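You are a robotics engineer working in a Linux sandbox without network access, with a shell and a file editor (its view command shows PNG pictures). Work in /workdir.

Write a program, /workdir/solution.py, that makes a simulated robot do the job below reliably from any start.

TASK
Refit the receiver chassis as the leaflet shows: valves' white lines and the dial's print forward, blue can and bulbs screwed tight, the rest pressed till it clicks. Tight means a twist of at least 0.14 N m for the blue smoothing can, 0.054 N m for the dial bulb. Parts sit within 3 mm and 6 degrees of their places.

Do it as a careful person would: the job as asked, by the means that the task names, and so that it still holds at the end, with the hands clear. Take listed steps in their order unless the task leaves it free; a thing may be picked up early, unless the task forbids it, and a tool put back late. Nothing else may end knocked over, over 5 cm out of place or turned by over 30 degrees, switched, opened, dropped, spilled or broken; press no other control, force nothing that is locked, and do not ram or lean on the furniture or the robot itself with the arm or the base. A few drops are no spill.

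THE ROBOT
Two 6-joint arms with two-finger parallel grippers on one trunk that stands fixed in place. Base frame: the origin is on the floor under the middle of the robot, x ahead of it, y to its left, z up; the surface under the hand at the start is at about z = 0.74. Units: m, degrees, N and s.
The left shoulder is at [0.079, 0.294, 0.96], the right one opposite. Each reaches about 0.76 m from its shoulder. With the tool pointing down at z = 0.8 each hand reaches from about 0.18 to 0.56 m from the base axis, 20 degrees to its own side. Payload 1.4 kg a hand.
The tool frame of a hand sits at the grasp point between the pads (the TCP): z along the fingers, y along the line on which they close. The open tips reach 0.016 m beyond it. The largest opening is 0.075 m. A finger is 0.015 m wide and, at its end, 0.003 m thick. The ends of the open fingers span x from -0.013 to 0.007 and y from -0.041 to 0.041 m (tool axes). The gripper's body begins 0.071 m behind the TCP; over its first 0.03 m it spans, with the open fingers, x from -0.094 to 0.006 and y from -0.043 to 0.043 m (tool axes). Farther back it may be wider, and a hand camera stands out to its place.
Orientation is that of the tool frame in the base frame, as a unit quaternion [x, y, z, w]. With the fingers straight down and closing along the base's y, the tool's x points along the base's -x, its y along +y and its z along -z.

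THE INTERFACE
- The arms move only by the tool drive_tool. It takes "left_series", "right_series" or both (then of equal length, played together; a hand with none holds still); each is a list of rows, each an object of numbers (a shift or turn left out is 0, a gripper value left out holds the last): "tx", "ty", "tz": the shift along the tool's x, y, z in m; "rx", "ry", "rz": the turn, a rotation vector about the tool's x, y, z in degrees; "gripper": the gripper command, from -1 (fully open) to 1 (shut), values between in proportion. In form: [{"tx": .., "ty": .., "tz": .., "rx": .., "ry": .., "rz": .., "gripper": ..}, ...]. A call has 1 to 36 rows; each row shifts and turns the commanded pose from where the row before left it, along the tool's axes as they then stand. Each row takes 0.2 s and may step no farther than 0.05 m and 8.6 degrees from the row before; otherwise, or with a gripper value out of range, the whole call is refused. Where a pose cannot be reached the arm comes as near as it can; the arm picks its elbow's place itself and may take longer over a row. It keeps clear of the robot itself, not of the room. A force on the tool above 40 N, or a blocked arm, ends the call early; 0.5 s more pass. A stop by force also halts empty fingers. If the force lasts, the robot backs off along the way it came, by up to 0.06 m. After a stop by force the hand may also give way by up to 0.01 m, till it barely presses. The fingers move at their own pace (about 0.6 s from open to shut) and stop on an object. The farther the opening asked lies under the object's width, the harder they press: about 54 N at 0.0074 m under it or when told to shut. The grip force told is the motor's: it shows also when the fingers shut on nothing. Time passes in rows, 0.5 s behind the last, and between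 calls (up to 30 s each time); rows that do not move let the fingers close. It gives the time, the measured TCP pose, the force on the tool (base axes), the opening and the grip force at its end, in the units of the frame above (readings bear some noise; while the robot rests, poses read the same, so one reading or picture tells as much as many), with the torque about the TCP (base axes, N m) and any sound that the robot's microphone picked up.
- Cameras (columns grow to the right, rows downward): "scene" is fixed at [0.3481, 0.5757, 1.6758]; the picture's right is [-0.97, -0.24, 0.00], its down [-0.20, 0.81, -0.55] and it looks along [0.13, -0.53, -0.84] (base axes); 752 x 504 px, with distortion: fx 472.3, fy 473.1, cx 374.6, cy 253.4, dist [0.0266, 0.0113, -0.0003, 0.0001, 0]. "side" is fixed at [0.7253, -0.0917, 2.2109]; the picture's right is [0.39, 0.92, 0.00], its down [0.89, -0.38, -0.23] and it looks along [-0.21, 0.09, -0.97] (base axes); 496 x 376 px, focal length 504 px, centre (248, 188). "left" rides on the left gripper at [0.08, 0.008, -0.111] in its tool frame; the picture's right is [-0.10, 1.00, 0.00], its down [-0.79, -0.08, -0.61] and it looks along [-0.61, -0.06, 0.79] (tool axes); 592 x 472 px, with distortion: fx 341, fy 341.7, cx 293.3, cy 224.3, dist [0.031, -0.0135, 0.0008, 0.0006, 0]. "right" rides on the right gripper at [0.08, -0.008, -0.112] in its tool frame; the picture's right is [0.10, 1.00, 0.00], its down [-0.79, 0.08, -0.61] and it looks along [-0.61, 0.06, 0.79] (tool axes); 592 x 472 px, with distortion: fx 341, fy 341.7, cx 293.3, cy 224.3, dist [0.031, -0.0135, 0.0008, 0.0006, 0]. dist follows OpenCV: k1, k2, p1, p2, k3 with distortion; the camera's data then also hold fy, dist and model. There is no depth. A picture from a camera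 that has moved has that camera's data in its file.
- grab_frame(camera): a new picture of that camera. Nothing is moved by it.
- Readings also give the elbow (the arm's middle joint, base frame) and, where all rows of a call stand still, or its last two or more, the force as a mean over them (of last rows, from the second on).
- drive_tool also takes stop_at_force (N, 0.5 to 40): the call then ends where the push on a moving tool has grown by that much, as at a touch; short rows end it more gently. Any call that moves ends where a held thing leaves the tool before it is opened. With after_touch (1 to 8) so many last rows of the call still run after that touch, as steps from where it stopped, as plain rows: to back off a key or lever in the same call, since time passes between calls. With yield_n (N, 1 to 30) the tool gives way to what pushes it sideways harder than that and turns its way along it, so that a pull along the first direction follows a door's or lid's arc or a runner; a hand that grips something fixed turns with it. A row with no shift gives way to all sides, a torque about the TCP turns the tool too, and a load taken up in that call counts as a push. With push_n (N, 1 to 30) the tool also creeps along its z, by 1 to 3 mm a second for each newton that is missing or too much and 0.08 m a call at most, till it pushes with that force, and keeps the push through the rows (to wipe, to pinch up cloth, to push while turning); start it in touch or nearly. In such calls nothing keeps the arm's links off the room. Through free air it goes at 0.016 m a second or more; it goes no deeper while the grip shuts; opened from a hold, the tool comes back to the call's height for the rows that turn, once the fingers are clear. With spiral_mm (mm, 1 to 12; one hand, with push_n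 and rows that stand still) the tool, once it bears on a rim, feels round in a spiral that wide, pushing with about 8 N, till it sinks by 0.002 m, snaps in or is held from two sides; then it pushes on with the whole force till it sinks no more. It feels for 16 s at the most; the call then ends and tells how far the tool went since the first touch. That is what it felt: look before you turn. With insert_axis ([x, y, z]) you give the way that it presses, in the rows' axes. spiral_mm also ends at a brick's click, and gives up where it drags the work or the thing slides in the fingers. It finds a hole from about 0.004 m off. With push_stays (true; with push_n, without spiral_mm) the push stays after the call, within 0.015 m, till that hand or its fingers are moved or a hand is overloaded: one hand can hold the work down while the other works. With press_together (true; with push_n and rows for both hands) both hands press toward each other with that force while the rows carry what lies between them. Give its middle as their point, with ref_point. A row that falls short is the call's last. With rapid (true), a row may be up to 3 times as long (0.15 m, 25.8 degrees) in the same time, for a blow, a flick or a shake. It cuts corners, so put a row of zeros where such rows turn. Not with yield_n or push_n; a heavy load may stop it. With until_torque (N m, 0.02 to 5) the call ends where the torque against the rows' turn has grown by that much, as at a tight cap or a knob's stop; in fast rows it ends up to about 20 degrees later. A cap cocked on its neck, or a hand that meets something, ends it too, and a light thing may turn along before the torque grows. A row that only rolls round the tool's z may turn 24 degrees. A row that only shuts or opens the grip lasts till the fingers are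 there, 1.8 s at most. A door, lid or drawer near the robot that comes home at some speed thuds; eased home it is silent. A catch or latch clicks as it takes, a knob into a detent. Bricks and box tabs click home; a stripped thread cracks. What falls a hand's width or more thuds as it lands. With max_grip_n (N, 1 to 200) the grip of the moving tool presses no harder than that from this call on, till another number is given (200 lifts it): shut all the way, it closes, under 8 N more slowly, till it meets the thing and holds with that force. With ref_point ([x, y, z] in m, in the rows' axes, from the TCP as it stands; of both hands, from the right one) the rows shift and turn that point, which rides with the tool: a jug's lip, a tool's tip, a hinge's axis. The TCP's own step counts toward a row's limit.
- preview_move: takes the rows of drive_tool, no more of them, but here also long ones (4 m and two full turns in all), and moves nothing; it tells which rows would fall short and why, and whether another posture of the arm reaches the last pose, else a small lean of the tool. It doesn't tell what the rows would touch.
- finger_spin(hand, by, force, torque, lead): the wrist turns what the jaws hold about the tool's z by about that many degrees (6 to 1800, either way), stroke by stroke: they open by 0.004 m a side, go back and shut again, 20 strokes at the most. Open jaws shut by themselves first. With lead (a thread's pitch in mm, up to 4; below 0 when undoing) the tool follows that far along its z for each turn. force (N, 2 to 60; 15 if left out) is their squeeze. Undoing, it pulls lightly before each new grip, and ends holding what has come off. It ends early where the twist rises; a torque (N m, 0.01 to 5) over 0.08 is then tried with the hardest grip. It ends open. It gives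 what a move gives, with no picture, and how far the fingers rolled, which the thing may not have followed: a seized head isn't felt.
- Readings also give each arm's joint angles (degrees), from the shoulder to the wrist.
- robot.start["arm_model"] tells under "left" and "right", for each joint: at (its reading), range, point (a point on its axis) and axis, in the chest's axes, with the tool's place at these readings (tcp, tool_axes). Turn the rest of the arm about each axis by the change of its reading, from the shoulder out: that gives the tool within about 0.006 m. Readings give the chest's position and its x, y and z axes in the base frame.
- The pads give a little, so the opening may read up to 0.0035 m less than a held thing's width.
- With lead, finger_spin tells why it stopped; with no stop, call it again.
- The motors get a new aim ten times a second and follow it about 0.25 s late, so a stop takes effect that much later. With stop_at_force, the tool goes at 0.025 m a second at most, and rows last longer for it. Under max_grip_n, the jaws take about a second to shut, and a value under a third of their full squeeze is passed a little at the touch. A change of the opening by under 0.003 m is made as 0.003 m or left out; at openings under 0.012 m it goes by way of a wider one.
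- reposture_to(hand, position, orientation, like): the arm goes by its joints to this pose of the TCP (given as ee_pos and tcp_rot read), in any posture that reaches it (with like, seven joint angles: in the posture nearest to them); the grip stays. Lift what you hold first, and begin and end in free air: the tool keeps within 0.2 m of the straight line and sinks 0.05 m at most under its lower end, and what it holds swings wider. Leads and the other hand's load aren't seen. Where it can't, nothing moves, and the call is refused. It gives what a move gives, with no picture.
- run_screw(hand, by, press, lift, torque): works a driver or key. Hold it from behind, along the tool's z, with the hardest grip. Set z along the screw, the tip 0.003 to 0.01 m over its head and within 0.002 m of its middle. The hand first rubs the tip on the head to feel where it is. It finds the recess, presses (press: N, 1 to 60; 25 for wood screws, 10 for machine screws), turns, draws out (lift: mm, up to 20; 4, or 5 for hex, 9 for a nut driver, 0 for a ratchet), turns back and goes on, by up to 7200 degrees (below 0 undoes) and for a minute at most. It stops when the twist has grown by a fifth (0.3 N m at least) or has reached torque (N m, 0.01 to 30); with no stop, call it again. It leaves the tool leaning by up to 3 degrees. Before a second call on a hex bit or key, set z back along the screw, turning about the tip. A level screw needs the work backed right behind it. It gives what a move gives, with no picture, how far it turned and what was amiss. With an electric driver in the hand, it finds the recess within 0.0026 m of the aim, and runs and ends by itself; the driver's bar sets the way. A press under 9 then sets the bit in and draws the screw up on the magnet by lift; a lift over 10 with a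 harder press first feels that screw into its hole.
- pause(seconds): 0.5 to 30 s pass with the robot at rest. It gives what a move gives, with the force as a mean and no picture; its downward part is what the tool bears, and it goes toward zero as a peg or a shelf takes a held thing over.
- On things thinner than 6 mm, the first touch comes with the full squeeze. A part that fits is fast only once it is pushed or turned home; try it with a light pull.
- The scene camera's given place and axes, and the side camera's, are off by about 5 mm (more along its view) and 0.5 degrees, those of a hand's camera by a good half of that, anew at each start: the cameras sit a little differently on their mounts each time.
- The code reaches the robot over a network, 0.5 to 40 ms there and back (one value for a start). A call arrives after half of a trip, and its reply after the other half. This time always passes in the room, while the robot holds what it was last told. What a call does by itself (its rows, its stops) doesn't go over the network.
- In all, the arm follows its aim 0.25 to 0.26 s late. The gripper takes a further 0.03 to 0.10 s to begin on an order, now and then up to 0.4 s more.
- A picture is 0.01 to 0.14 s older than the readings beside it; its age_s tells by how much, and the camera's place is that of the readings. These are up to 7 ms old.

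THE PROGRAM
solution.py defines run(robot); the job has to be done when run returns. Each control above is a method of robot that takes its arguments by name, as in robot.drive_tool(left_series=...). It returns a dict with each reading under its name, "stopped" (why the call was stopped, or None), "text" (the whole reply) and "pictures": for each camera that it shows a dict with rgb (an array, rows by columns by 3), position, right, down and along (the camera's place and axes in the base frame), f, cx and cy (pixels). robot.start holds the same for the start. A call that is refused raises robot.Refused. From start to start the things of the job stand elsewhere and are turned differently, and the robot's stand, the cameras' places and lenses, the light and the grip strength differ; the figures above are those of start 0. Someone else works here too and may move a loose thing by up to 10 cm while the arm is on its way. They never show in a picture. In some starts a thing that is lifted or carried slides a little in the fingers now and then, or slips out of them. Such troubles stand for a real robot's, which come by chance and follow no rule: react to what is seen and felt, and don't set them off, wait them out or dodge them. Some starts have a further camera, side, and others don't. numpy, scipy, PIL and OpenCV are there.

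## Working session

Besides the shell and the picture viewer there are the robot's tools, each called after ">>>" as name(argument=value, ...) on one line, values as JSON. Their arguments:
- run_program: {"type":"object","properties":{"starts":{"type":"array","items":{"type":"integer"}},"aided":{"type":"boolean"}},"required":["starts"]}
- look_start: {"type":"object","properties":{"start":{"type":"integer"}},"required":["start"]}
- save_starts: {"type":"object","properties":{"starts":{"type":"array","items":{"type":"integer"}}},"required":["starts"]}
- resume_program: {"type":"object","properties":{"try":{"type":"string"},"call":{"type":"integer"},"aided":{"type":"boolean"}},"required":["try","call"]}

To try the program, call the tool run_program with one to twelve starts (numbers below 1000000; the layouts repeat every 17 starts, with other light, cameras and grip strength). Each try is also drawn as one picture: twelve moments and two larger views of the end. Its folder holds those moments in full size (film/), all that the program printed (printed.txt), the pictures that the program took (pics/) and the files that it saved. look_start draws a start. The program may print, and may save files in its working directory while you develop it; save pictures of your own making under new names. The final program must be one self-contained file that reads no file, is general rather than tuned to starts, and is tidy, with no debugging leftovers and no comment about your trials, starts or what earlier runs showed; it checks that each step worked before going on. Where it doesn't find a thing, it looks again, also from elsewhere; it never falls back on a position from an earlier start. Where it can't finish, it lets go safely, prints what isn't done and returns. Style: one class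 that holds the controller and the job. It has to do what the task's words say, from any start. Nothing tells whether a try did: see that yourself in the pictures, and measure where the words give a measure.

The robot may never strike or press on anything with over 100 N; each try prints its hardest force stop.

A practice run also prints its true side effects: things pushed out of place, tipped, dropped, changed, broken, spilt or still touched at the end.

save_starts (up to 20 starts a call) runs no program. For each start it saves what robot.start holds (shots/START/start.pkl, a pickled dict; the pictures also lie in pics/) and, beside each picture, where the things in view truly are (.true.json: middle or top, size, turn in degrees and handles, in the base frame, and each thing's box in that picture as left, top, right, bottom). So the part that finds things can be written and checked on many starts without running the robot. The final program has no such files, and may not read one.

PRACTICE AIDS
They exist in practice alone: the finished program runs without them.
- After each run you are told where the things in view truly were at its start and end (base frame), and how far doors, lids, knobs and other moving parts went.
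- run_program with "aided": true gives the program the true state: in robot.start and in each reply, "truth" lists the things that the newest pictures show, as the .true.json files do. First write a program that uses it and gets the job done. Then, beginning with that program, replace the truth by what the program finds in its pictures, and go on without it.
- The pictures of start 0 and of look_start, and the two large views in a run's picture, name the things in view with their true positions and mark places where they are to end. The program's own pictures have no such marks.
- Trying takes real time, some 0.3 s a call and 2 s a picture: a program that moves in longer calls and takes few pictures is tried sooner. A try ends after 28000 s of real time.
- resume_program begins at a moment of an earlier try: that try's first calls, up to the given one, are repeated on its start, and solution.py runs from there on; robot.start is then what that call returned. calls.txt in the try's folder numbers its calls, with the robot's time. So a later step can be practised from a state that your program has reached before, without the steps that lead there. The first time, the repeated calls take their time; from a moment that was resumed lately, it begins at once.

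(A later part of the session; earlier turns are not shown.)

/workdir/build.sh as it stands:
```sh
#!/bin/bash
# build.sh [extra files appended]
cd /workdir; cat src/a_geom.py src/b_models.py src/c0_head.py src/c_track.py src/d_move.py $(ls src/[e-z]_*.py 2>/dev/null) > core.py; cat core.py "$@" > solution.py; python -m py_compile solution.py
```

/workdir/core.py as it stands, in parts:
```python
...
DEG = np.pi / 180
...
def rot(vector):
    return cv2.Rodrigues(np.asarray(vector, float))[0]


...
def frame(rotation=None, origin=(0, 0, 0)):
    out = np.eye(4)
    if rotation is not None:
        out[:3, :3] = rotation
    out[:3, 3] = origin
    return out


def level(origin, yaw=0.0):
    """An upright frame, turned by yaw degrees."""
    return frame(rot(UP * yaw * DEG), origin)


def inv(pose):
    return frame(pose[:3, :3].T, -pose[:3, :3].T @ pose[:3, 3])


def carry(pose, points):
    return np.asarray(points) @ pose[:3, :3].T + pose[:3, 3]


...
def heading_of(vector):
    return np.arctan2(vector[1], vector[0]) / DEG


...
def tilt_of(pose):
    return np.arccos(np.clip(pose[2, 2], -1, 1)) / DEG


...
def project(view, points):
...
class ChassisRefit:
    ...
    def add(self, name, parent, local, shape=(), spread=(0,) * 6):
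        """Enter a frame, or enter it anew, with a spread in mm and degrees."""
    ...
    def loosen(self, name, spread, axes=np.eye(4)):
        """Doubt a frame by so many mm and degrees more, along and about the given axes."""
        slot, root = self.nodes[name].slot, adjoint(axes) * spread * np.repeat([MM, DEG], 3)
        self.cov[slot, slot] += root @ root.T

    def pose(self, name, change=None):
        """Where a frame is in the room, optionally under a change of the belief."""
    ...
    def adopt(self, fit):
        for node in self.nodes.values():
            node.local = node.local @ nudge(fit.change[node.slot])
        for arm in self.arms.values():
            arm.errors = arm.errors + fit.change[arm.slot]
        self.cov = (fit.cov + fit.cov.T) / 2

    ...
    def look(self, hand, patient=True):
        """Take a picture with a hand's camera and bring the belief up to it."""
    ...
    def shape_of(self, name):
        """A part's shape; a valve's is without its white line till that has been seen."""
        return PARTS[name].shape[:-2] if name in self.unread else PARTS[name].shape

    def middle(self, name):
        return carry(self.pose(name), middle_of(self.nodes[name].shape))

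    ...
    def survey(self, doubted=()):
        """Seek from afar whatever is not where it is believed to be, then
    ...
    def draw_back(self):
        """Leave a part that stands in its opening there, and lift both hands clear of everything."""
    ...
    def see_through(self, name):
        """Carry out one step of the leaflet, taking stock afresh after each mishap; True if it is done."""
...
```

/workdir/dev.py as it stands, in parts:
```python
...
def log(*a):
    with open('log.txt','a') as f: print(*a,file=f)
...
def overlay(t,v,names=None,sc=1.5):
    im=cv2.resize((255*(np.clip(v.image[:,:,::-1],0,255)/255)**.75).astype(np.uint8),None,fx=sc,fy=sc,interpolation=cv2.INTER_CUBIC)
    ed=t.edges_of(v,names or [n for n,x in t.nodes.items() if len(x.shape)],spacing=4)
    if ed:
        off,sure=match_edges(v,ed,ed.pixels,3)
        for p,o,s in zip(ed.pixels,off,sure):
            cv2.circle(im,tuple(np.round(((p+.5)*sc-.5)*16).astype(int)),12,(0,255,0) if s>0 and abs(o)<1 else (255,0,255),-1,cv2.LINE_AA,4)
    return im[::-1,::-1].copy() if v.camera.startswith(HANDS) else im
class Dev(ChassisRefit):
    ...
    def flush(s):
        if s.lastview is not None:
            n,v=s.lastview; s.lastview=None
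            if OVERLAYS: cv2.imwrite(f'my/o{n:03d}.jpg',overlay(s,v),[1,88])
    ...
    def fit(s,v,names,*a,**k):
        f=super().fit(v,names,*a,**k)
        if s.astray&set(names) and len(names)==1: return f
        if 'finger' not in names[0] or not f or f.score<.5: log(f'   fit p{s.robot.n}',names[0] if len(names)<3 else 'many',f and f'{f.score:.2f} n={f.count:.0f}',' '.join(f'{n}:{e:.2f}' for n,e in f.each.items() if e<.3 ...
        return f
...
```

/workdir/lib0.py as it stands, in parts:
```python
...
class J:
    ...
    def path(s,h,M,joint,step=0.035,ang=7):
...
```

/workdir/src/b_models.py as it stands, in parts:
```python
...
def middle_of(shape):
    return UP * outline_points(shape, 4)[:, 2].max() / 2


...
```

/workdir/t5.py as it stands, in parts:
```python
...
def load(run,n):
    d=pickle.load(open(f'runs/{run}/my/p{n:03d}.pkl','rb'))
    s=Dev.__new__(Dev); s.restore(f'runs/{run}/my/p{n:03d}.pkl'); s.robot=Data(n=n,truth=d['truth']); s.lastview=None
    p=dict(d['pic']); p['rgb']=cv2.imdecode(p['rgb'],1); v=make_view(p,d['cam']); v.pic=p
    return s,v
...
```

```bash
cd /workdir && cat src/h_work.py src/j_job.py; cat dev.py x1.py xfull.py xdrop.py
```

```text
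    # ------------------------------------------------------------ taking a part

    def expect(self, view, name):
        """Insist that a thing shows where the picture should show it, or else what it stands in."""
        parent = self.nodes[name].parent
        if view.seen.get(name, view.seen.get(parent, 1)) < 0.2:
            self.missed.add(parent or name)
            if name in PARTS and name not in FIXTURES and view.seen.get(parent, 0 if parent else 1) > 0.4:
                self.astray.add(name)
            raise Trouble(f"the {name} is not where it was")
        return view

    def check_around(self, view, name):
        """Before going down among things: the one wanted is there, and no other has been moved."""
        for moved in self.expect(view, name).missing - self.missed:
            self.missed.add(moved)
            raise Trouble(f"the {moved} is not where it was")
        return view

    def find_line(self, name):
        """Look at a standing valve from several sides till its white line shows."""
        hand = self.nearer_hand(self.pose(name))
        for swing in (0, 50, -50, 90, -90):
            if name in self.unread and tilt_of(self.pose(name)) < 25:
                self.park(other_than(hand))
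                self.read_line(self.expect(self.face(hand, self.middle(name), swing), name), name)

    def approach(self, name, grasp):
        """Bring the open fingers down around a part."""
        spec, hand = PARTS[name], grasp.hand
        hold = level((0, 0, 0), grasp.skew) @ grasp.hold
        above = self.pose(name) @ hold
        self.park(other_than(hand))
        self.travel(hand, shifted(above, UP * max(0.045, TABLE_Z + 0.11 - above[2, 3])), spec.opening)
        self.check_around(self.look(hand), name)
        for allowed in (1.2, 1.6, 2, 3, 4):
            self.move(hand, self.pose(name) @ hold)
            self.expect(self.look(hand), name)
            if apart(self.pose(hand + " hand"), self.pose(name) @ hold)[0] < allowed * (2 - spec.pad / 10):
                return
        raise Trouble(f"the fingers do not get to the {name}")

    def grip(self, name, hand, force=200):
        spec = PARTS[name]
        self.set_gap(hand, 0, force)
        self.add(name, hand + " hand", inv(self.pose(hand + " hand")) @ self.pose(name), self.shape_of(name))
        local = self.nodes[name].local
        local[1, 3] -= carry(local, UP * self.pivot(name)[2, 3])[1]
        self.loosen(name, (1, 0.7, 1, 1.5, 1.5, 2.5 * spec.keyed), self.pivot(name))
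        self.arms[hand].holds = name
        self.check_grip(hand)

    def check_grip(self, hand):
        arm = self.arms[hand]
        if arm.holds and arm.gap < 0.55 * PARTS[arm.holds].width * MM:
            name, arm.holds = arm.holds, None
            self.add(name, None, self.pose(name), PARTS[name].shape)
            self.astray.add(name)
            raise Trouble(f"the {name} is not in the fingers")

    def pick(self, name, grasp):
        """Take a part up from where it stands."""
        hand, rack = grasp.hand, self.nodes[name].parent
        self.approach(name, grasp)
        self.grasp, grasp.rack, grasp.origin = grasp, rack, self.nodes[name].local
        if rack in RACKS:  # skew jaws turn the rack a little as they shut
            self.nodes[rack].local = self.nodes[rack].local @ level((0, 0, 0), grasp.skew)
        self.grip(name, hand)
        if rack in RACKS:
            self.loosen(rack, np.array([1.5, 1.5, 0, 0, 0, 1]) * (1 + abs(grasp.skew) / 6))
        rise = 0.028 + PARTS[name].over * MM * (self.height_of(name) > DECK - 10)
        self.move(hand, shifted(self.pose(hand + " hand"), UP * rise), step=0.005)
        view = self.look(hand)
        if "valve" in name:
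            self.read_line(view, name)

    def set_down(self, name, hand, parent, local):
        """Put the held part down gently, in a rack or on the mat, and draw back."""
        arm = self.arms[hand]
        for go, height in ((self.travel, 0.04), (self.move, 0.012), (self.move, 0.004)):
            go(hand, self.carrying(name, shifted(self.pose(parent) @ local, UP * height)))
            self.look(hand)
        fall = self.middle(name)[2] - carry(self.pose(parent) @ local, middle_of(PARTS[name].shape))[2]
        self.drive(hand, shaken(arm, straight(arm.aim, shifted(arm.aim, -UP * (fall + 0.004)), 0.002)))
        self.add(name, parent, local, self.shape_of(name), (3, 3, 1, 1, 1, 2))
        arm.holds = None
        self.set_gap(hand, PARTS[name].opening)
        self.move(hand, shifted(self.pose(hand + " hand"), UP * 0.05))
        self.look(hand)

    def release(self, name, grasp):
        """Open the fingers on a part that stands in its place on the chassis."""
        spec, height = PARTS[name], max(self.height_of(name), PARTS[name].seat[2])
        self.add(name, "chassis", inv(self.pose("chassis")) @ self.seat(name, grasp.yaw, height), spec.shape,
                 (0.5, 0.5, 1.5, 1, 1, 2 * spec.keyed))
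        self.arms[grasp.hand].holds = self.entered = None
        self.set_gap(grasp.hand, spec.opening)

    def leave(self, name, grasp):
        """Let go of a part in its place, draw back and see that it stands there."""
        self.release(name, grasp)
        self.loosen("chassis", (0.3, 0.3, 0, 0, 0, 0.1))
        self.move(grasp.hand, shifted(self.pose(grasp.hand + " hand"), UP * 0.03))
        self.expect(self.look(grasp.hand), name)

    # ------------------------------------------------------------ fitting a part

    def carrying(self, name, pose):
        """The hand's pose that puts the held part at this pose."""
        return pose @ inv(self.nodes[name].local)

    def off_seat(self, name):
        """Where a part's foot is against its place, in mm along the chassis' axes."""
        return carry(inv(self.seat(name)), self.pose(name)[:3, 3]) / MM

    def height_of(self, name):
        return PARTS[name].seat[2] + self.off_seat(name)[2]

    def second_look(self, name, grasp):
        """Let the other hand's camera tell what the holding hand's own cannot: how far off the part is."""
        other = other_than(grasp.hand)
        self.loosen(name, (1.5, 0, 1.5, 0, 2.5, 0), self.pivot(name))
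        self.check_around(self.face(other, carry(self.pose(name), UP * 0.01), 15 if other == "left" else -15), "chassis")
        self.park(other)

    def line_up(self, name, grasp, height, aside=(0, 0), slack=1):
        """Bring the held part's foot over its place, at this height."""
        for allowed in (0.7, 0.9, 1.2, 1.5, 2):
            self.move(grasp.hand, self.carrying(name, self.seat(name, 0, height) @ level(np.r_[aside, 0] * MM, grasp.yaw)))
            self.expect(self.look(grasp.hand), "chassis")
            if length(self.off_seat(name)[:2] - aside) < allowed * slack:
                break

    def pushes(self, name, hand, base, forces, ahead=0):
        """The aims that make the hand, standing at the motor pose base, push its part
        straight down, along a line so many mm ahead of the part's axis."""
        point = carry(base @ self.nodes[name].local @ self.pivot(name), (ahead * MM, 0, 0))
        return [loaded(self.arms[hand], base, -UP * force, point) for force in forces]

    def enter(self, name, grasp):
        """Carry the held part over and set it into its opening with a light push."""
        spec, hand = PARTS[name], grasp.hand
        arm, node, aside = self.arms[hand], self.nodes[name], np.zeros(2)
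        self.travel(hand, self.carrying(name, self.seat(name, grasp.yaw, spec.rim + spec.over + 22)))
        view = self.check_around(self.look(hand), "chassis")
        if "chassis" not in view.seen or spec.shape is DIAL or apart(node.local, inv(grasp.hold))[0] > 5:
            self.second_look(name, grasp)
        if spec.over:
            self.line_up(name, grasp, spec.rim + spec.over - 8, slack=3)
        self.sounds = ""
        for attempt in range(6):
            self.line_up(name, grasp, spec.rim + 5, aside, 3 if spec.over else 1)
            base = shifted(arm.aim, -UP * (self.height_of(name) - max(spec.rest, spec.rim - 9)) * MM)
            self.drive(hand, straight(arm.aim, base, 0.002) + [base] + shaken(arm, self.pushes(name, hand, base, (0.5, 1, 2))))
            held, self.entered = node.local, name
            self.loosen(name, (0.5, 0, 1, 0, 2.5, 0), self.pivot(name))
            self.expect(self.look(hand), "chassis")
            sunk = spec.rim - self.height_of(name) > np.clip(0.4 * (spec.rim - spec.rest), 1.4, 3)
            if "snap" in self.sounds or (sunk and length(self.off_seat(name)[:2]) < 6):
                node.local = held
                return
            aside, self.entered = np.clip(aside - 0.6 * self.off_seat(name)[:2], -3, 3), None
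            if attempt % 2:
                self.move(hand, self.carrying(name, self.seat(name, grasp.yaw, spec.rim + 15)))
                self.second_look(name, grasp)
        raise Trouble(f"the {name} does not go into its place")

    def press(self, name, grasp, peaks):
        """Push the held part straight down, in ever firmer strokes; True once it is home."""
        spec, hand = PARTS[name], grasp.hand
        base = self.aim_for(hand, self.carrying(name, self.seat(name, grasp.yaw)))
        push = partial(self.pushes, name, hand, eased(self.arms[hand], base, (base @ self.nodes[name].local)[:3, 3], 1))
        for peak in peaks:
            rocking = np.array([0, -1, -1, 0, 1, 1, 0]) * (peak - 18) / 2.5 if peak > 25 else np.zeros(3)
            self.drive(hand, push(np.arange(3, peak, 3)) + [push([peak], ahead)[0] for ahead in rocking]
                       + push(np.r_[np.arange(peak, 0, -3.5), 0.5]))
            if "snap" in self.sounds:
                return True
            if not spec.clicks:
                self.expect(self.look(hand), "chassis")
                if self.off_seat(name)[2] < 1.5:
                    return True
        return False

    def screw(self, name):
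        """Turn a part in, stroke by stroke, till the twist has grown by well over what counts as tight."""
        spec, grasp = PARTS[name], self.plan_turning(name)
        hand, twists = grasp.hand, [0.05]
        self.nodes[name].local[:3, :3] = np.eye(3)
        self.approach(name, grasp)
        for turned in np.arange(0, 1800, grasp.sweep):
            self.grip(name, hand, SCREW_GRIP)
            self.grasp, self.entered = grasp, name
            height = np.clip(self.height_of(name), spec.seat[2], spec.rest)
            down = height < spec.seat[2] + 2 or turned > 900
            yaws = np.linspace(0, -grasp.sweep, int(grasp.sweep / 6) + 2)
            way = [self.pushes(name, hand, self.aim_for(hand, self.carrying(name, self.seat(name, yaw, height))), [2])[0]
                   for yaw in yaws]
            for piece in np.array_split(way, len(way) // 6 if down else 1):
                self.drive(hand, [*piece, piece[-1], piece[-1]])
                twists.append(self.reply[hand + "_ft_torque"][2])
                if down and twists[-1] - min(np.median(twists), 0.12) > 1.7 * spec.twist + 0.05:
                    return grasp
            self.release(name, grasp)
            way = [self.aim_for(hand, self.seat(name, yaw, height - 0.6) @ grasp.hold) for yaw in yaws[::-1]]
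            self.settle(hand, way[-1:], before=way[:-1])
            self.expect(self.look(hand), name)
            if apart(self.pose(hand + " hand"), self.pose(name) @ grasp.hold)[0] > 2:
                self.move(hand, self.pose(name) @ grasp.hold)
        self.threaded.discard(name)
        raise Trouble(f"the {name} does not get tight")

    # ------------------------------------------------------------ the job

    def fetch(self, name):
        """Find a part and take it in a hold that suits its place, if need be by way of the mat."""
        if not self.known("chassis"):
            raise Trouble("the chassis is nowhere to be seen")
        if name in self.astray or not self.known(name):
            self.hunt(name)
        for _ in range(6):
            self.find_line(name)
            if name not in self.unread:
                grasp = self.plan_fitting(name)
                if grasp.ease > (-0.3 if PARTS[name].shape is DIAL else 0.1):
                    return self.pick(name, grasp)
            grasp = self.plan_changing(name)
            self.pick(name, grasp)
            self.set_down(name, grasp.hand, None, grasp.goal)
        raise Trouble(f"the {name} cannot be brought into a fitting hold")

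    def press_home(self, name, grasp):
        """Press a part till it clicks, if need be with a new grip that lets it straighten itself."""
        if self.press(name, grasp, (14, 20, 25, 29)):
            return grasp
        self.release(name, grasp)
        self.move(grasp.hand, self.pose(name) @ grasp.hold)
        self.look(grasp.hand)
        self.grip(name, grasp.hand)
        self.entered = name
        if self.press(name, grasp, (25, 29, 33)):
            return grasp
        if name == SCREENS[0]:  # the screens look alike, but each fits only its own valve
            self.seats.update(zip(SCREENS, [self.seats[screen] for screen in SCREENS[::-1]]))
        raise Trouble(f"the {name} does not click home")

    def refit(self, name):
        """Take a part on from wherever it is now till it is fast in its place."""
        spec = PARTS[name]
        if name not in self.threaded:
            if not any(arm.holds for arm in self.arms.values()):
                self.fetch(name)
            self.enter(name, self.grasp)
            if spec.twist:
                self.threaded.add(name)
                self.leave(name, self.grasp)
        grasp = self.screw(name) if spec.twist else self.press_home(name, self.grasp)
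        self.done.add(name)
        self.leave(name, grasp)

    def draw_back(self):
        """Leave a part that stands in its opening there, and lift both hands clear of everything."""
        for hand, arm in self.arms.items():
            self.hold_still(hand)
            arm.droop, arm.doubt = np.zeros(6), 1.0
            with suppress(Trouble):
                if arm.holds and self.entered:
                    self.release(arm.holds, self.grasp)
                pose = self.pose(hand + " hand")
                lowest = carry(pose, self.carried_points(hand, arm.gap))[:, 2].min()
                if lowest < TABLE_Z + 0.14:
                    self.move(hand, shifted(pose, UP * (TABLE_Z + 0.15 - lowest)), step=0.008)
        self.entered = None

    def see_through(self, name):
        """Carry out one step of the leaflet, taking stock afresh after each mishap; True if it is done."""
        self.missed, upset = set(), not self.known("chassis")
        for _ in range(6):
            try:
                if upset:
                    self.survey(self.missed)
                if name not in self.done:
                    self.refit(name)
                break
            except (Trouble, self.robot.Refused) as trouble:
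                print(f"At the {name}: {trouble}.")
                upset = True
                self.draw_back()
        return name in self.done

    def run(self):
        finished = all(self.see_through(name) for name in PARTS)
        for hand, arm in self.arms.items():
            with suppress(Trouble, self.robot.Refused):
                if arm.holds:
                    self.set_down(arm.holds, hand, self.grasp.rack, self.grasp.origin)
                self.park(hand)
        print("The chassis is refitted." if finished else
              "Not done: " + ", ".join(name for name in PARTS if name not in self.done) + ".")
# development harness: logging, overlays, checkpoints.  exec'd after the sources.
import os,pickle,time,traceback,re
np.set_printoptions(precision=2,suppress=True,linewidth=200)
U6=np.repeat([MM,DEG],3)
def fm(x,n=1): return '['+' '.join(f'{v:.{n}f}' for v in np.ravel(x))+']'
def log(*a):
    with open('log.txt','a') as f: print(*a,file=f)
def diff(A,B): return fm(np.r_[(A[:3,3]-B[:3,3])*1000,rotvec(A[:3,:3]@B[:3,:3].T)/DEG])
STD=('stops so far','stopped','text','time','pictures','truth','chest position','chest axes','taken')
class Spy:
    def __init__(s,r): s.r=r; s.start=r.start; s.Refused=r.Refused; s.n=0; s.truth=r.start.get('truth'); s.pic=None; s.stops=[]
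    def __getattr__(s,k):
        def f(**kw):
            try: r=getattr(s.r,k)(**kw)
            except s.Refused as e: log('REFUSED',k,e); raise
            s.n+=1
            if k!='grab_frame' and (r.get('stopped') or 'out of reach' in r['text']): s.stops.append(' '.join(l for l in r['text'].split('\n') if 'stop' in l or 'reach' in l or 'heard' in l))
            if k=='grab_frame': s.truth=r.get('truth'); s.pic=r['pictures'][kw['camera']]
            return r
        return f
def overlay(t,v,names=None,sc=1.5):
    im=cv2.resize((255*(np.clip(v.image[:,:,::-1],0,255)/255)**.75).astype(np.uint8),None,fx=sc,fy=sc,interpolation=cv2.INTER_CUBIC)
    ed=t.edges_of(v,names or [n for n,x in t.nodes.items() if len(x.shape)],spacing=4)
    if ed:
        off,sure=match_edges(v,ed,ed.pixels,3)
        for p,o,s in zip(ed.pixels,off,sure):
            cv2.circle(im,tuple(np.round(((p+.5)*sc-.5)*16).astype(int)),12,(0,255,0) if s>0 and abs(o)<1 else (255,0,255),-1,cv2.LINE_AA,4)
    return im[::-1,::-1].copy() if v.camera.startswith(HANDS) else im
class Dev(ChassisRefit):
    def __init__(s,robot,run=None,n=0):
        os.makedirs('my',exist_ok=True); s.lastview=None
        if run: s.robot=Spy(robot); s.resume(run,n)
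        else: super().__init__(Spy(robot))
    def state(s):
        d={k:v for k,v in vars(s).items() if k not in('robot','lastview')}
        d['nodes']={n:Data(**{**vars(x),'shape':shape_key(x.shape)}) for n,x in s.nodes.items()}
        return d
    def restore(s,f):
        d=pickle.load(open(f,'rb')); d=d.get('state',d)
        for x in d['nodes'].values(): x.shape=all_shapes()[x.shape] if isinstance(x.shape,str) else x.shape
        vars(s).update(d)
    def mark(s,tag):
        s.flush(); pickle.dump(s.state(),open(f'my/ck{s.robot.n}.pkl','wb')); log(f'=== {tag} (call {s.robot.n})')
    def resume(s,run,n):
        s.restore(f'/workdir/runs/{run}/my/ck{n}.pkl'); s.robot.n=n
    def flush(s):
        if s.lastview is not None:
            n,v=s.lastview; s.lastview=None
            if OVERLAYS: cv2.imwrite(f'my/o{n:03d}.jpg',overlay(s,v),[1,88])
    def drive(s,h,aims,gap=None,**o):
        s.flush(); a=s.arms[h]; n0=len(s.robot.stops)
        try: return super().drive(h,aims,gap,**o)
        finally:
          for t in s.robot.stops[n0:]: log('STOP',t)
          s.logdrive(h,aims)
    def logdrive(s,h,aims):
        r=s.reply; a=s.arms[h]
        ex={k:v for k,v in r.items() if k not in STD and not k.startswith(('left_','right_')) and 'allow a turn' not in k and 'stopped' not in k}
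        log(f"{s.robot.n} {r['time']:.0f}s",h[0],len(aims),fm(a.read[:3,3]*1000),'err','z%.1f'%(a.read[2,3]*1000),diff(a.read,aims[-1]),'F',fm(r[h+'_contact_force'],0),fm(r[h+'_ft_torque'],2),'gap',round(a.gap*1000,1),r[h+'_gripper_force'],r['stopped'] or '',ex or '')
        with open('my/calls.pkl','ab') as f: pickle.dump(dict(n=s.robot.n,h=h,aim=aims[-1],read=a.read,joints=a.joints,F=r[h+'_contact_force'],M=r[h+'_ft_torque'],text=r['text']),f)
        return r
    def picture(s,c):
        s.flush(); v=super().picture(c); s.lastview=(s.robot.n,v)
        p=dict(s.robot.pic); p['rgb']=cv2.imencode('.png',p['rgb'])[1]
        pickle.dump(dict(state=s.state(),pic=p,cam=c,truth=s.robot.truth),open(f'my/p{s.robot.n:03d}.pkl','wb'))
        return v
    def fit(s,v,names,*a,**k):
        f=super().fit(v,names,*a,**k)
        if s.astray&set(names) and len(names)==1: return f
        if 'finger' not in names[0] or not f or f.score<.5: log(f'   fit p{s.robot.n}',names[0] if len(names)<3 else 'many',f and f'{f.score:.2f} n={f.count:.0f}',' '.join(f'{n}:{e:.2f}' for n,e in f.each.items() if e<.35) if f and len(names)>2 else '')
        return f
    def true(s,name):
        k=name.replace('first ','').replace('second ','').replace('blue can','blue'); X=s.pose(name)
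        ts=[t for t in s.robot.truth or [] if k in t['name']]
        if not ts: return log('   true',name,'unseen')
        t=min(ts,key=lambda t:length(t['centre'][:2]-X[:2,3])); h=SIZE[k]
        log('   true',name,fm(np.array(t['centre'])*1000,0),'foot/top',t['foot_top_z'],'yaw',t['yaw']+90,'tilt',t['tilt'],'| believed',fm(carry(X,(0,0,h*MM/2))*1000),f'yaw {yaw_of(X):.1f} tilt {tilt_of(X):.1f}',{k:v for k,v in t.items() if k not in('name','centre','size','yaw','tilt','foot_top_z','box')} or '')
    def from_truth(s,i):
        import json,glob
        T={}
        for f in glob.glob(f'/workdir/shots/{i%17}/pics/*.true.json'):
            for t in json.load(open(f))['things']: T[(t['name'],tuple(t['centre']))]=t
        X=lambda t:level(t['centre'][:2]+[t['foot_top_z'][0]],t['yaw']+90); W={}
        get=lambda k:sorted([t for t in T.values() if k in t['name']],key=lambda t:-t['centre'][1])
        for n in PARTS: W[n]=X(get(n.replace('first ','').replace('second ','').replace('blue can','blue'))[-1 if 'second' in n else 0])
        S=(1,1,0,0,0,.5)
        s.add('chassis',None,X(get('chassis')[0])@level((.011,0,0)),CHASSIS,S)
        s.add('valve tray',None,level(np.r_[(W['red valve'][:2,3]+W['grey valve'][:2,3])/2,.74],yaw_of(W['tuning drum'])),FIXTURES['valve tray'].shape,S)
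        s.add('can tray',None,level(np.r_[(W['blue can'][:2,3]+W['voltage plug'][:2,3])/2,.74],yaw_of(W['blue can'])),FIXTURES['can tray'].shape,S)
        s.add('dial stand',None,shifted(W['dial glass'],-.006*UP),STAND,S)
        for n,p in PARTS.items():
            par=None if 'screen' in n else 'dial stand' if 'dial' in n else 'valve tray' if p.hand=='left' else 'can tray'
            s.add(n,par,inv(s.pose(par))@W[n],p.shape,(.6,.6,0,0,0,0))
SIZE={'gold valve':82,'red valve':82,'screen':62,'coil can':66,'black valve':86,'glass valve':92,'grey valve':74,'blue':70,'tuning drum':24,'voltage plug':25,'bulb':31,'dial glass':56}
OVERLAYS=True
def all_shapes():
    d={k:v for k,v in globals().items() if k.isupper() and isinstance(v,list) and v and isinstance(v[0],Data)}
    d.update({n:p.shape for n,p in {**FIXTURES,**PARTS}.items()}); d['TRAY']=d['can tray'][:1]; d.update({f'f{k}':v for k,v in FINGERS.items()}); return d
def shape_key(sh):
    for k,v in all_shapes().items():
        if v is sh: return k
    return sh
def seat_err(s,n,yaw=0): log('SEAT',n,fm(np.r_[s.off_seat(n),as_six(inv(s.seat(n,yaw))@s.pose(n))[3:]/DEG]))
def wrapm(name):
    def deco(f):
        g=getattr(Dev,name); setattr(Dev,name,lambda s,*a,**k:f(s,lambda:g(s,*a,**k),*a,**k))
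    return deco
@wrapm('look')
def _(s,call,h,patient=True):
    v=call()
    if not patient: log('IMPATIENT'); return v
    n=s.arms['left'].holds or s.arms['right'].holds; c=getattr(s,'cur',None)
    if n: log(f'      p{s.robot.n}{h[0]} off',fm(s.off_seat(n)[:2]),'h %.1f tilt %.1f'%(s.height_of(n),tilt_of(s.pose(n))),'ch %.2f held %.2f'%(v.seen.get('chassis',0),v.seen.get(n,0)),'SLID' if v.slid else '')
    elif c: log(f'      p{s.robot.n}{h[0]} {c} %.2f'%v.seen.get(c,0),'in hand',fm(carry(inv(s.pose(h+' hand'))@s.pose(c),UP*PARTS[c].grip*MM)*1000))
    if n: s.true(n)
    return v
for _n in ('plan_fitting','plan_changing','plan_turning'):
    @wrapm(_n)
    def _(s,call,n,_n=_n):
        g=s.g=call(); log('PLAN',n,_n[5:],*descr(g)); return g
def descr(g):
    if not hasattr(g,'hold'): return ['none']
    H=g.hold; lean=np.arctan2(-H[2,0],-H[2,2])/DEG
    return [g.hand,'lean %.0f turn %.0f'%(lean,wrap(heading_of(H[:,1])-90)),'yaw',g.yaw,'skew',g.skew,'sweep',getattr(g,'sweep',0),'ease %.2f'%getattr(g,'ease',g.worth)]+([fm(g.goal[:3,3]*1000,0),'tilt %.0f to %.0f'%(tilt_of(g.goal),heading_of(g.goal[:,2]))] if hasattr(g,'goal') else [])
@wrapm('sightings')
def _(s,call,v,n,places,spread):
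    r=call()
    if spread is not FIELD: log('SIGHT',s.robot.n,*['%s t%.0f/%.0f %.2f/%.0f;'%(fm(carry(f.pose,middle_of(s.nodes[n].shape))*1000,0),tilt_of(f.pose),heading_of(f.pose[:,2]),f.score,f.count) for f in r[:3]])
    return r
@wrapm('make_sure')
def _(s,call,h,n,poses):
    r=call(); log('SURE',r); r and s.true(n); return r
@wrapm('seek')
def _(s,call,v,n,places,*a):
    r=call(); log('SEEK',n,v.camera,r,fm(s.pose(n)[:2,3]*1000,0),'%.1f'%yaw_of(s.pose(n))); return r
@wrapm('read_line')
def _(s,call,v,n):
    r=call(); log('LINE',n,n not in s.unread,'%.1f'%yaw_of(s.pose(n)),[t['yaw']+90 for t in s.robot.truth or [] if t['name']==n]); return r
for _n in ('enter','press','screw','hunt','set_down'):
    @wrapm(_n)
    def _(s,call,n,*a,_n=_n,**k):
        s.cur=n; s.mark(_n+' '+n); return call()
@wrapm('leave')
def _(s,call,n,g):
    try: return call()
    finally: log('LEFT',n,s.sounds); seat_err(s,n,g.yaw); s.true(n)

@wrapm('draw_back')
def _(s,call):
    log('TROUBLE',traceback.format_exc().strip().split('\n')[-1]); s.mark('draw_back'); return call()
@wrapm('fetch')
def _(s,call,n):
    s.cur=n; s.mark('fetch '+n); return call()
def run(robot):
    s=Dev(robot)
    try: s.run(); s.picture('scene')
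    except Exception: log(traceback.format_exc()); print(traceback.format_exc()[-400:])
    s.flush()

import random
DROP=[n for n in PARTS if 'dial' not in n and 'drum' not in n]
@wrapm('enter')
def _(s,call,n,g):
    s.armed=n in DROP
    if s.armed: DROP.remove(n)
    return call()
@wrapm('drive')
def _(s,call,h,aims,gap=None,**o):
    if not getattr(s,'armed',0): return call()
    s.armed=False; n=s.arms[h].holds; k=1+int(random.uniform(.05,.55)*(len(aims)-7)); s.drive(h,aims[:k]); log('INJECT',n,k,len(aims),fm(s.pose(n)[:3,3]*1000,0))
    s.set_gap(h,PARTS[n].opening); s.set_gap(h,0); log('NOT DROPPED')
def run(robot):
    s=Dev(robot); random.seed(int(robot.start['left_ee_pos'][0]*1e4))
    try:
        for n in PARTS:
            if 'dial' in n: continue
            if not s.see_through(n):
                print('FAILED',n)
                for h,a in s.arms.items():
                    if a.holds: s.set_down(a.holds,h,s.grasp.rack,s.grasp.origin)
    except Exception: log(traceback.format_exc()); print(traceback.format_exc()[-400:])
    s.flush()
```

```bash
cd /workdir && cat x2.py; cat sec.sh; cat st.py; python - <<'E'
import pickle,sys
sys.path.insert(0,'.')
from core import *
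d=pickle.load(open('runs/030_start14/my/ck113.pkl','rb'))
print({k:v for k,v in d.items() if k in('done','astray','missed','threaded','entered','unread')}); print(d.keys())
E
sed -n 108,116p runs/030_start14/calls.txt | cut -c1-200
```

```text
def run(robot):
    n=int(open('/workdir/arg.txt').read()); s=Dev(robot,'027_start5',n); name=s.cur
    spec,grasp=PARTS[name],s.plan_turning(name); hand=grasp.hand; arm=s.arms[hand]
    s.approach(name,grasp); left=(720 if 'bulb' in name else 1080)-45
    k='bulb' if 'bulb' in name else 'blue'
    def ty():
        s.picture(hand); t=min([t for t in s.robot.truth if k in t['name']],key=lambda t:length(t['centre'][:2]-s.pose(name)[:2,3])); return t['yaw']+90
    def stroke(sweep,force,fine):
        s.grip(name,hand,force); h=np.clip(s.height_of(name),spec.seat[2],spec.rest)
        yaws=np.linspace(0,-sweep,int(sweep/(fine or 6))+1); way=[s.aim_for(hand,s.carrying(name,s.seat(name,y,h))) for y in yaws]
        aims=[s.pushes(name,hand,a,[2])[0] for a in way]
        if not fine: s.drive(hand,aims)
        else:
            out=[]
            for a in aims:
                s.drive(hand,[a]*4); out.append('%.0f:%.2f'%(ty(),s.reply[hand+'_ft_torque'][2])+(s.reply.get('heard') or ''))
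            print(force,s.reply[hand+'_gripper_force'],*out)
        s.release(name,grasp); way=[s.aim_for(hand,s.seat(name,y,h-.6)@grasp.hold) for y in yaws[::-1]]; s.settle(hand,way[-1:],before=way[:-1]); s.look(hand); s.move(hand,s.pose(name)@grasp.hold)
    print('entry',ty())
    while left>0: w=min(left,grasp.sweep); stroke(w,24,0); left-=w
    stroke(81,24,3); stroke(24,24,4); stroke(24,36,4); stroke(24,200,4)
    print(s.reply['text'])
#!/bin/bash
# sec.sh run "from pattern" "to pattern" [width] : part of a log, compact
f=$(ls -d /workdir/runs/$1)/log.txt
awk -v a="$2" -v b="$3" '$0~a{p=1} p{print} p&&$0~b{exit}' $f | grep -v "^   fit p" | sed -E 's/^([0-9]+) [0-9]+s ([lr] [0-9]+) \[[^]]*\] err/\1 \2/; s/foot.top \[[^]]*\] //; s/believed //; s/^   true [a-z ]*/   T /; s/^ +/ /; s/-0\.0+([] ])/0\1/g; s/([[ -])0\./\1./g; s/(yaw -?[0-9]+)\.[0-9]/\1/g' | cut -c1-${4:-170}
# st.py runs... : per part: looks while entering (believed off; belief error against truth), rest height, presses
import re,sys,glob,numpy as np
num=lambda s:np.array([float(x) for x in re.findall(r'-?\d+\.?\d*',s)])
for run in sys.argv[1:]:
  for d in sorted(glob.glob(f'/workdir/runs/{run}*')):
    print(d.split('/')[-1]); txt=open(d+'/log.txt').read()
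    for sec in re.split('=== (?:pick|fetch) ',txt)[1:]:
        name=sec.split(' (call')[0]
        if '=== enter' not in sec or 'LEFT' not in sec: continue
        ent=re.split('=== (?:press|screw)',sec.split('=== enter')[-1])[0]
        rows=re.findall(r'off (\[.*?\]) h (\S+).*\n +true .*? (\[.*?\]) foot/top (\[.*?\]) .*believed (\[.*?\])',ent)
        fin=re.findall(r'LEFT.*\nSEAT.*\n +true .*? (\[.*?\]) foot/top .* tilt (\d+) \| believed (\[.*?\])',sec)
        if not fin or not rows: continue
        o=num(fin[0][2])-num(fin[0][0]); e=np.array([num(r[4])-num(r[2])-o for r in rows])
        pr=len(re.findall(r'^\d+ \d+s ',re.split('=== (?:press|screw)',sec)[-1].split('LEFT')[0],re.M))-2
        print(f'  {name:15s} err {np.round(e.mean(0),1)} rest {num(rows[-1][3])[0]*1000-740:.0f}/{rows[-1][1]} n{pr} tilt{fin[0][1]} |',' '.join('%.1f,%.1f,%.0f'%(*num(r[0]),float(r[1])) for r in rows))
{'done': {'first screen', 'second screen', 'gold valve', 'red valve'}, 'threaded': set(), 'missed': set(), 'astray': {'first coil can'}, 'entered': None, 'unread': {'glass valve', 'black valve'}}
dict_keys(['nodes', 'arms', 'cov', 'done', 'threaded', 'missed', 'astray', 'sounds', 'entered', 'grasp', 'unread', 'seats', 'fixed', 'reply', 'cur', 'g'])
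108 249.2 s grab_frame
109 250.8 s drive_tool
110 253.7 s drive_tool
111 253.7 s grab_frame
112 256.8 s drive_tool
113 257.5 s reposture_to
114 258.3 s reposture_to
115 259.0 s reposture_to
116 262.8 s drive_tool
```

```bash
cd /workdir && cat > x2.py <<'E'
def run(robot):
    s=Dev(robot,'030_start14',113)
    try:
        s.draw_back(); s.survey(); print(s.see_through('first coil can'))
    except Exception: log(traceback.format_exc()); print(traceback.format_exc()[-600:])
    s.flush()
E
./build.sh dev.py x1.py x2.py; ls runs | tail -3
```

```text
030_start13
030_start14
030_start9
```

>>> resume_program(try="030_start14", call=113, aided=true)

```text
start 14: the program ran to its end; ended at 2512 s after 310 calls; force stops 0; side effects: none; picture: runs/031_start14/film.png
truly, at the start (base frame, m): receiver chassis middle [0.534, 0.003, 0.784], turned -90.0 degrees; black dial glass middle [0.528, -0.386, 0.774], turned -161.0 degrees; red valve middle [0.576, 0.231, 0.787], turned -72.0 degrees; gold valve middle [0.512, 0.239, 0.787], turned -132.0 degrees; grey valve middle [0.584, 0.296, 0.783], turned -87.0 degrees; glass valve middle [0.647, 0.288, 0.792], turned -112.0 degrees; black valve middle [0.639, 0.223, 0.789], turned -57.0 degrees; cream tuning drum middle [0.52, 0.304, 0.758], turned -97.0 degrees; copper coil can middle [0.531, -0.237, 0.779], turned -92.0 degrees; silver valve screen middle [0.422, 0.293, 0.771], turned -71.0 degrees; copper coil can middle [0.529, -0.303, 0.779], turned -92.0 degrees; silver valve screen middle [0.709, 0.397, 0.771], turned -75.0 degrees; blue smoothing can middle [0.465, -0.302, 0.781], turned -92.0 degrees; green voltage plug middle [0.467, -0.236, 0.758], turned -92.0 degrees; dial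 bulb middle [0.403, -0.234, 0.761], turned -92.0 degrees; dial bulb middle [0.401, -0.3, 0.761], turned -92.0 degrees
truly, at the end (base frame, m): receiver chassis middle [0.534, 0.003, 0.784], turned -90.0 degrees; black dial glass middle [0.528, -0.386, 0.774], turned -161.0 degrees; red valve middle [0.602, 0.131, 0.823], turned -90.0 degrees; gold valve middle [0.602, 0.001, 0.823], turned -91.0 degrees; grey valve middle [0.584, 0.296, 0.783], turned -87.0 degrees; glass valve middle [0.647, 0.288, 0.792], turned -112.0 degrees; black valve middle [0.639, 0.223, 0.789], turned -57.0 degrees; cream tuning drum middle [0.52, 0.304, 0.758], turned -97.0 degrees; copper coil can middle [0.577, -0.237, 0.765], turned -91.0 degrees; silver valve screen middle [0.602, 0.131, 0.813], turned -86.0 degrees; copper coil can middle [0.529, -0.303, 0.779], turned -91.0 degrees; silver valve screen middle [0.602, 0.001, 0.813], turned -114.0 degrees; blue smoothing can middle [0.465, -0.302, 0.781], turned -91.0 degrees; green voltage plug middle [0.466, -0.236, 0.758], turned -91.0 degrees; dial bulb middle [0.402, -0.234, 0.761], turned -91.0 degrees; dial bulb middle [0.401, -0.3, 0.761], turned -91.0 degrees
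At the first coil can: the first coil can is nowhere to be seen.
At the first coil can: the first coil can is nowhere to be seen.
At the first coil can: the first coil can is nowhere to be seen.
At the first coil can: the first coil can is nowhere to be seen.
At the first coil can: the first coil can is nowhere to be seen.
At the first coil can: the first coil can is nowhere to be seen.
False
```

```bash
cd /workdir && ./sec.sh 031_start14 "hunt" "TROUBLE" 200 | head -60
```

```text
=== hunt first coil can (call 118)
119 r 14 z892.6 [.2 1.2 .3 -.1 .1 .0] F [0 -0 0] [-.02 .00 .00] gap 75.1 .1  
 p120r first coil can .00 in hand [213284.8 957.3 453161.3]
SIGHT 120
121 r 9 z891.6 [.2 .4 -.6 0 .0 .1] F [0 0 -0] [.02 -.03 .02] gap 75.1 .1  
 p122r first coil can .00 in hand [212005.8 -433.2 453760.1]
SIGHT 122
123 r 12 z892.1 [-.1 0 .3 .1 .2 0] F [-2 -1 -1] [-.04 .00 .00] gap 75.1 .1  
 p124r first coil can .00 in hand [210470.2 -963.1 454475.9]
SIGHT 124
125 r 15 z891.7 [-.8 1.0 .5 .2 .1 .0] F [1 0 1] [-.03 -.01 .03] gap 75.1 .1  
 p126r first coil can .00 in hand [213298.3 -727.3 453153.0]
SIGHT 126
127 r 12 z892.6 [-.5 -.1 1.2 -.1 .0 -.1] F [-2 1 -2] [.02 .01 .05] gap 75.1 .0  
 p128r first coil can .00 in hand [211490.2 3168.7 453991.6]
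SIGHT 128
STOP right hand out of reach, approached as far as the arm can: row 12 (row 12: the arm would meet the robot's body; short by .019 m and 1.0 degrees)
130 r 19 z905.0 [18.2 2.2 11.6 .2 -.2 -1.6] F [0 0 -2] [-.03 -.01 -.05] gap 75.1 .0  
 p131r first coil can .00 in hand [213094.2 -2074.8 453259.8]
SIGHT 131
132 r 15 z892.9 [-1.1 .2 -.3 -.1 .0 .0] F [-0 0 -1] [.00 -.02 -.03] gap 75.1 .0  
 p133r first coil can .00 in hand [211329.1 1193.2 454074.2]
SIGHT 133
STOP right hand out of reach, approached as far as the arm can: row 11 (row 11: the arm would meet the robot's body; short by .035 m and 5.0 degrees)
135 r 19 z911.4 [39.5 14.9 18.3 -.1 -.5 6.6] F [0 -0 -1] [.03 .00 -.03] gap 75.1 .0  
 p136r first coil can .00 in hand [216423.3 127.7 451692.5]
SIGHT 136
137 r 20 z896.2 [-.3 -.1 .5 -.1 .1 .3] F [-0 -0 0] [.00 -.04 .04] gap 75.1 .1  
 p138r first coil can .00 in hand [286992.7 1574.6 410466.0]
SIGHT 138
139 r 16 z892.0 [-.6 .4 -1.6 .0 .2 -.1] F [2 1 1] [.02 .01 .02] gap 75.1 .1  
 p140r first coil can .00 in hand [209718.9 -1409.9 454818.3]
SIGHT 140
141 r 15 z978.2 [.3 .2 .1 -.1 .1 .2] F [0 -0 1] [-.03 .02 .04] gap 75.1 .1  
142 l 13 z894.3 [-.5 .1 -.2 -.1 0 .1] F [-0 0 0] [-.01 .00 .00] gap 74.8 .0  
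 p143l first coil can .00 in hand [212198.1 1828.4 453667.5]
SIGHT 143
144 l 12 z924.0 [.4 -.3 1.6 -.1 .1 -.2] F [1 -1 1] [.02 .01 .00] gap 74.8 .0  
 p145l first coil can .00 in hand [211480.0 -1388.1 454036.8]
SIGHT 145 [666 223 754] t102/-8 .52/63;
146 l 14 z949.0 [0 -.1 -.7 0 .0 .0] F [2 -0 1] [.03 .03 -.04] gap 74.8 .0  
 p147l first coil can .00 in hand [210232.0 1635.5 454639.6]
SIGHT 147
SEEK first coil can left camera False [0 0] .0
SURE False
STOP left hand out of reach, approached as far as the arm can: row 10 (row 10: the arm would meet the robot's body; short by .012 m and 2.0 degrees)
149 l 18 z909.9 [14.4 -4.8 13.0 -.3 -.3 2.6] F [0 0 -0] [-.01 -.02 .01] gap 74.8 .0  
 p150l first coil can .00 in hand [214732.3 546.4 452493.0]
SIGHT 150
151 l 14 z893.0 [-.3 -.1 -.7 .1 .1 -.1] F [-0 -0 1] [.00 .01 .03] gap 74.8 .0  
 p152l first coil can .00 in hand [212088.0 -1731.5 453719.1]
SIGHT 152
153 l 13 z892.8 [-.4 .3 -1.3 -.1 .1 .1] F [-2 -1 -1] [-.01 .02 .00] gap 74.8 .0  
 p154l first coil can .00 in hand [210731.2 1473.9 454350.5]
SIGHT 154
STOP left hand out of reach, approached as far as the arm can: row 11 (row 11: the arm would meet the robot's body; short by .011 m and .0 degrees)
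156 l 19 z918.1 [29.3 3.6 21.2 .0 -.1 -.6] F [0 -1 0] [.00 -.01 .02] gap 74.8 .0  
 p157l first coil can .00 in hand [214032.3 -1194.1 452833.2]
SIGHT 157
160 l 10 z978.8 [.2 .2 -.2 .3 .0 .0] F [1 -0 -0] [.03 -.02 .03] gap 74.8 .0  
```

```bash
cd /workdir && cat t5.py zo.py; python - <<'E'
import cv2,numpy as np
ims=[cv2.resize(cv2.imread(f'runs/031_start14/my/o{n}.jpg'),(710,566)) for n in (120,122,124,126)]
cv2.imwrite('v/m1.png',np.vstack([np.hstack(ims[:2]),np.hstack(ims[2:])]))
E
```

```text
exec(open('core.py').read()); exec(open('dev.py').read()); exec(open('x1.py').read())
import sys
def load(run,n):
    d=pickle.load(open(f'runs/{run}/my/p{n:03d}.pkl','rb'))
    s=Dev.__new__(Dev); s.restore(f'runs/{run}/my/p{n:03d}.pkl'); s.robot=Data(n=n,truth=d['truth']); s.lastview=None
    p=dict(d['pic']); p['rgb']=cv2.imdecode(p['rgb'],1); v=make_view(p,d['cam']); v.pic=p
    return s,v
if __name__=='__main__':
  for n in (13,15,17,19,21,25,28):
    s,v=load('007_start2',n); a=s.arms['left']
    goal=s.pose('chassis')@level(np.r_[PARTS['gold valve'].seat[:2],60]*MM,0)@inv(s.nodes['gold valve'].local)
    print(n,fm(a.read[:3,3]*1000),fm(a.joints),fm(solve_arm(a,a.read)[0]),'goal',fm(solve_arm(a,s.aim_for('left',goal))[0]),v.pic.get('age_s'))
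# zo.py cols scale half overlay(0/1) run:n[:name] ... : crops around a part (upright), to v/m1.png
from t5 import *
import glob
if os.path.exists('v/m1.png'): os.remove('v/m1.png')
cols,sc,half,ov=int(sys.argv[1]),float(sys.argv[2]),int(sys.argv[3]),int(sys.argv[4]); ims=[]
for a in sys.argv[5:]:
    r,n,*nm=a.split(':'); run=os.path.basename(glob.glob(f'runs/{r}*')[0]); n=min(k for k in (int(f[-7:-4]) for f in glob.glob(f'runs/{run}/my/p*.pkl')) if k>=int(n)); s,v=load(run,int(n))
    h=v.camera.split()[0]; nm=[k for k in s.nodes if k.startswith(nm[0].replace('_',' '))][0] if nm else s.arms[h].holds
    c=project(v,carry(inv(s.pose(v.camera))@s.pose(nm),s.nodes[nm].shape[-1].centre)) if nm else np.array([296.,200])
    if ov: im=cv2.imread(f'runs/{run}/my/o{int(n):03d}.jpg'); k=1.5
    else:
        im=(255*(v.pic['rgb'][:,:,::-1]/255)**.75).astype(np.uint8); k=1
        if h in HANDS: im=im[::-1,::-1]
    if h in HANDS: c=np.array(v.size.shape[::-1])-1-c
    M=np.array([[sc/k,0,(half-c[0])*sc],[0,sc/k,(half-c[1])*sc]]); im=cv2.warpAffine(np.ascontiguousarray(im),M,(int(2*half*sc),)*2,flags=cv2.INTER_CUBIC)
    cv2.putText(im,a,(3,14),0,.5,(0,255,255)); ims.append(im)
while len(ims)%cols: ims.append(0*ims[0])
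cv2.imwrite('v/m1.png',np.vstack([np.hstack(ims[k:k+cols]) for k in range(0,len(ims),cols)]))
```

View /workdir/v/m1.png

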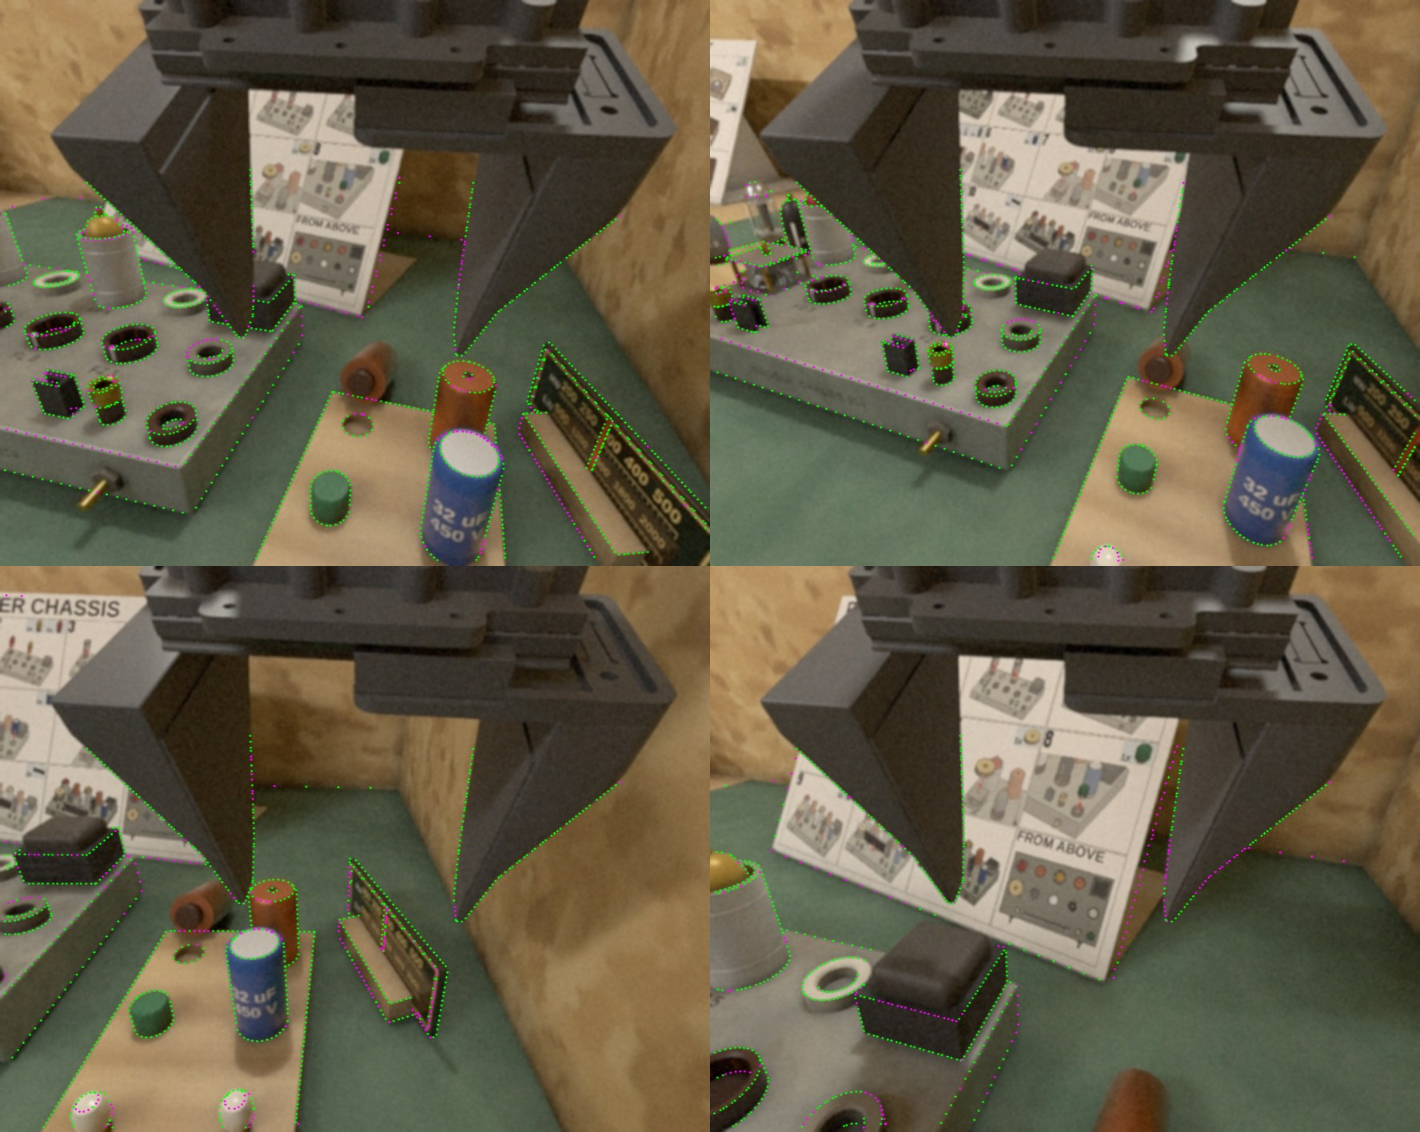

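```bash
cd /workdir && cat > t19.py <<'E'
from t5 import *
run,n,name=sys.argv[1],int(sys.argv[2]),sys.argv[3]
s,v=load(run,n)
v=None
s.picture=lambda c: load(run,n)[1]
v=s.look('right')
print([t for t in s.robot.truth if 'coil' in t['name']])
shape=s.shape_of(name)
P=level((.577,-.237,.765),0)@frame(rot((0,109*DEG,0)))@level(-middle_of(shape))
s.add(name,None,P,shape); s.loosen(name,(7,7,7,5,5,5),inv(P)@level(s.middle(name)))
f=s.fit(v,[name],spacing=3); print(f.score,f.count); s.adopt(f); print(s.middle(name),tilt_of(s.pose(name)),heading_of(s.pose(name)[:,2]))
im=overlay(s,v,[name],6); c=(np.array(v.size.shape[::-1])-project(v,carry(inv(s.pose(v.camera)),s.middle(name))))*6; c=c.astype(int)
cv2.imwrite('v/m1.png',im[c[1]-300:c[1]+300,c[0]-400:c[0]+400])
E
python t19.py 031_start14 120 "first coil can"
```

```text
[{'name': 'copper coil can', 'centre': [0.577, -0.237, 0.765], 'size': [0.034, 0.034, 0.066], 'yaw': -91.0, 'tilt': 109, 'foot_top_z': [0.736, 0.795]}, {'name': 'copper coil can', 'centre': [0.529, -0.303, 0.779], 'size': [0.034, 0.034, 0.066], 'yaw': -91.0, 'tilt': 0, 'foot_top_z': [0.746, 0.812]}]
0.27131792490546386 92.37685584212126
[ 0.57 -0.24  0.77] 102.29234007435899 -6.527671816518712
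```

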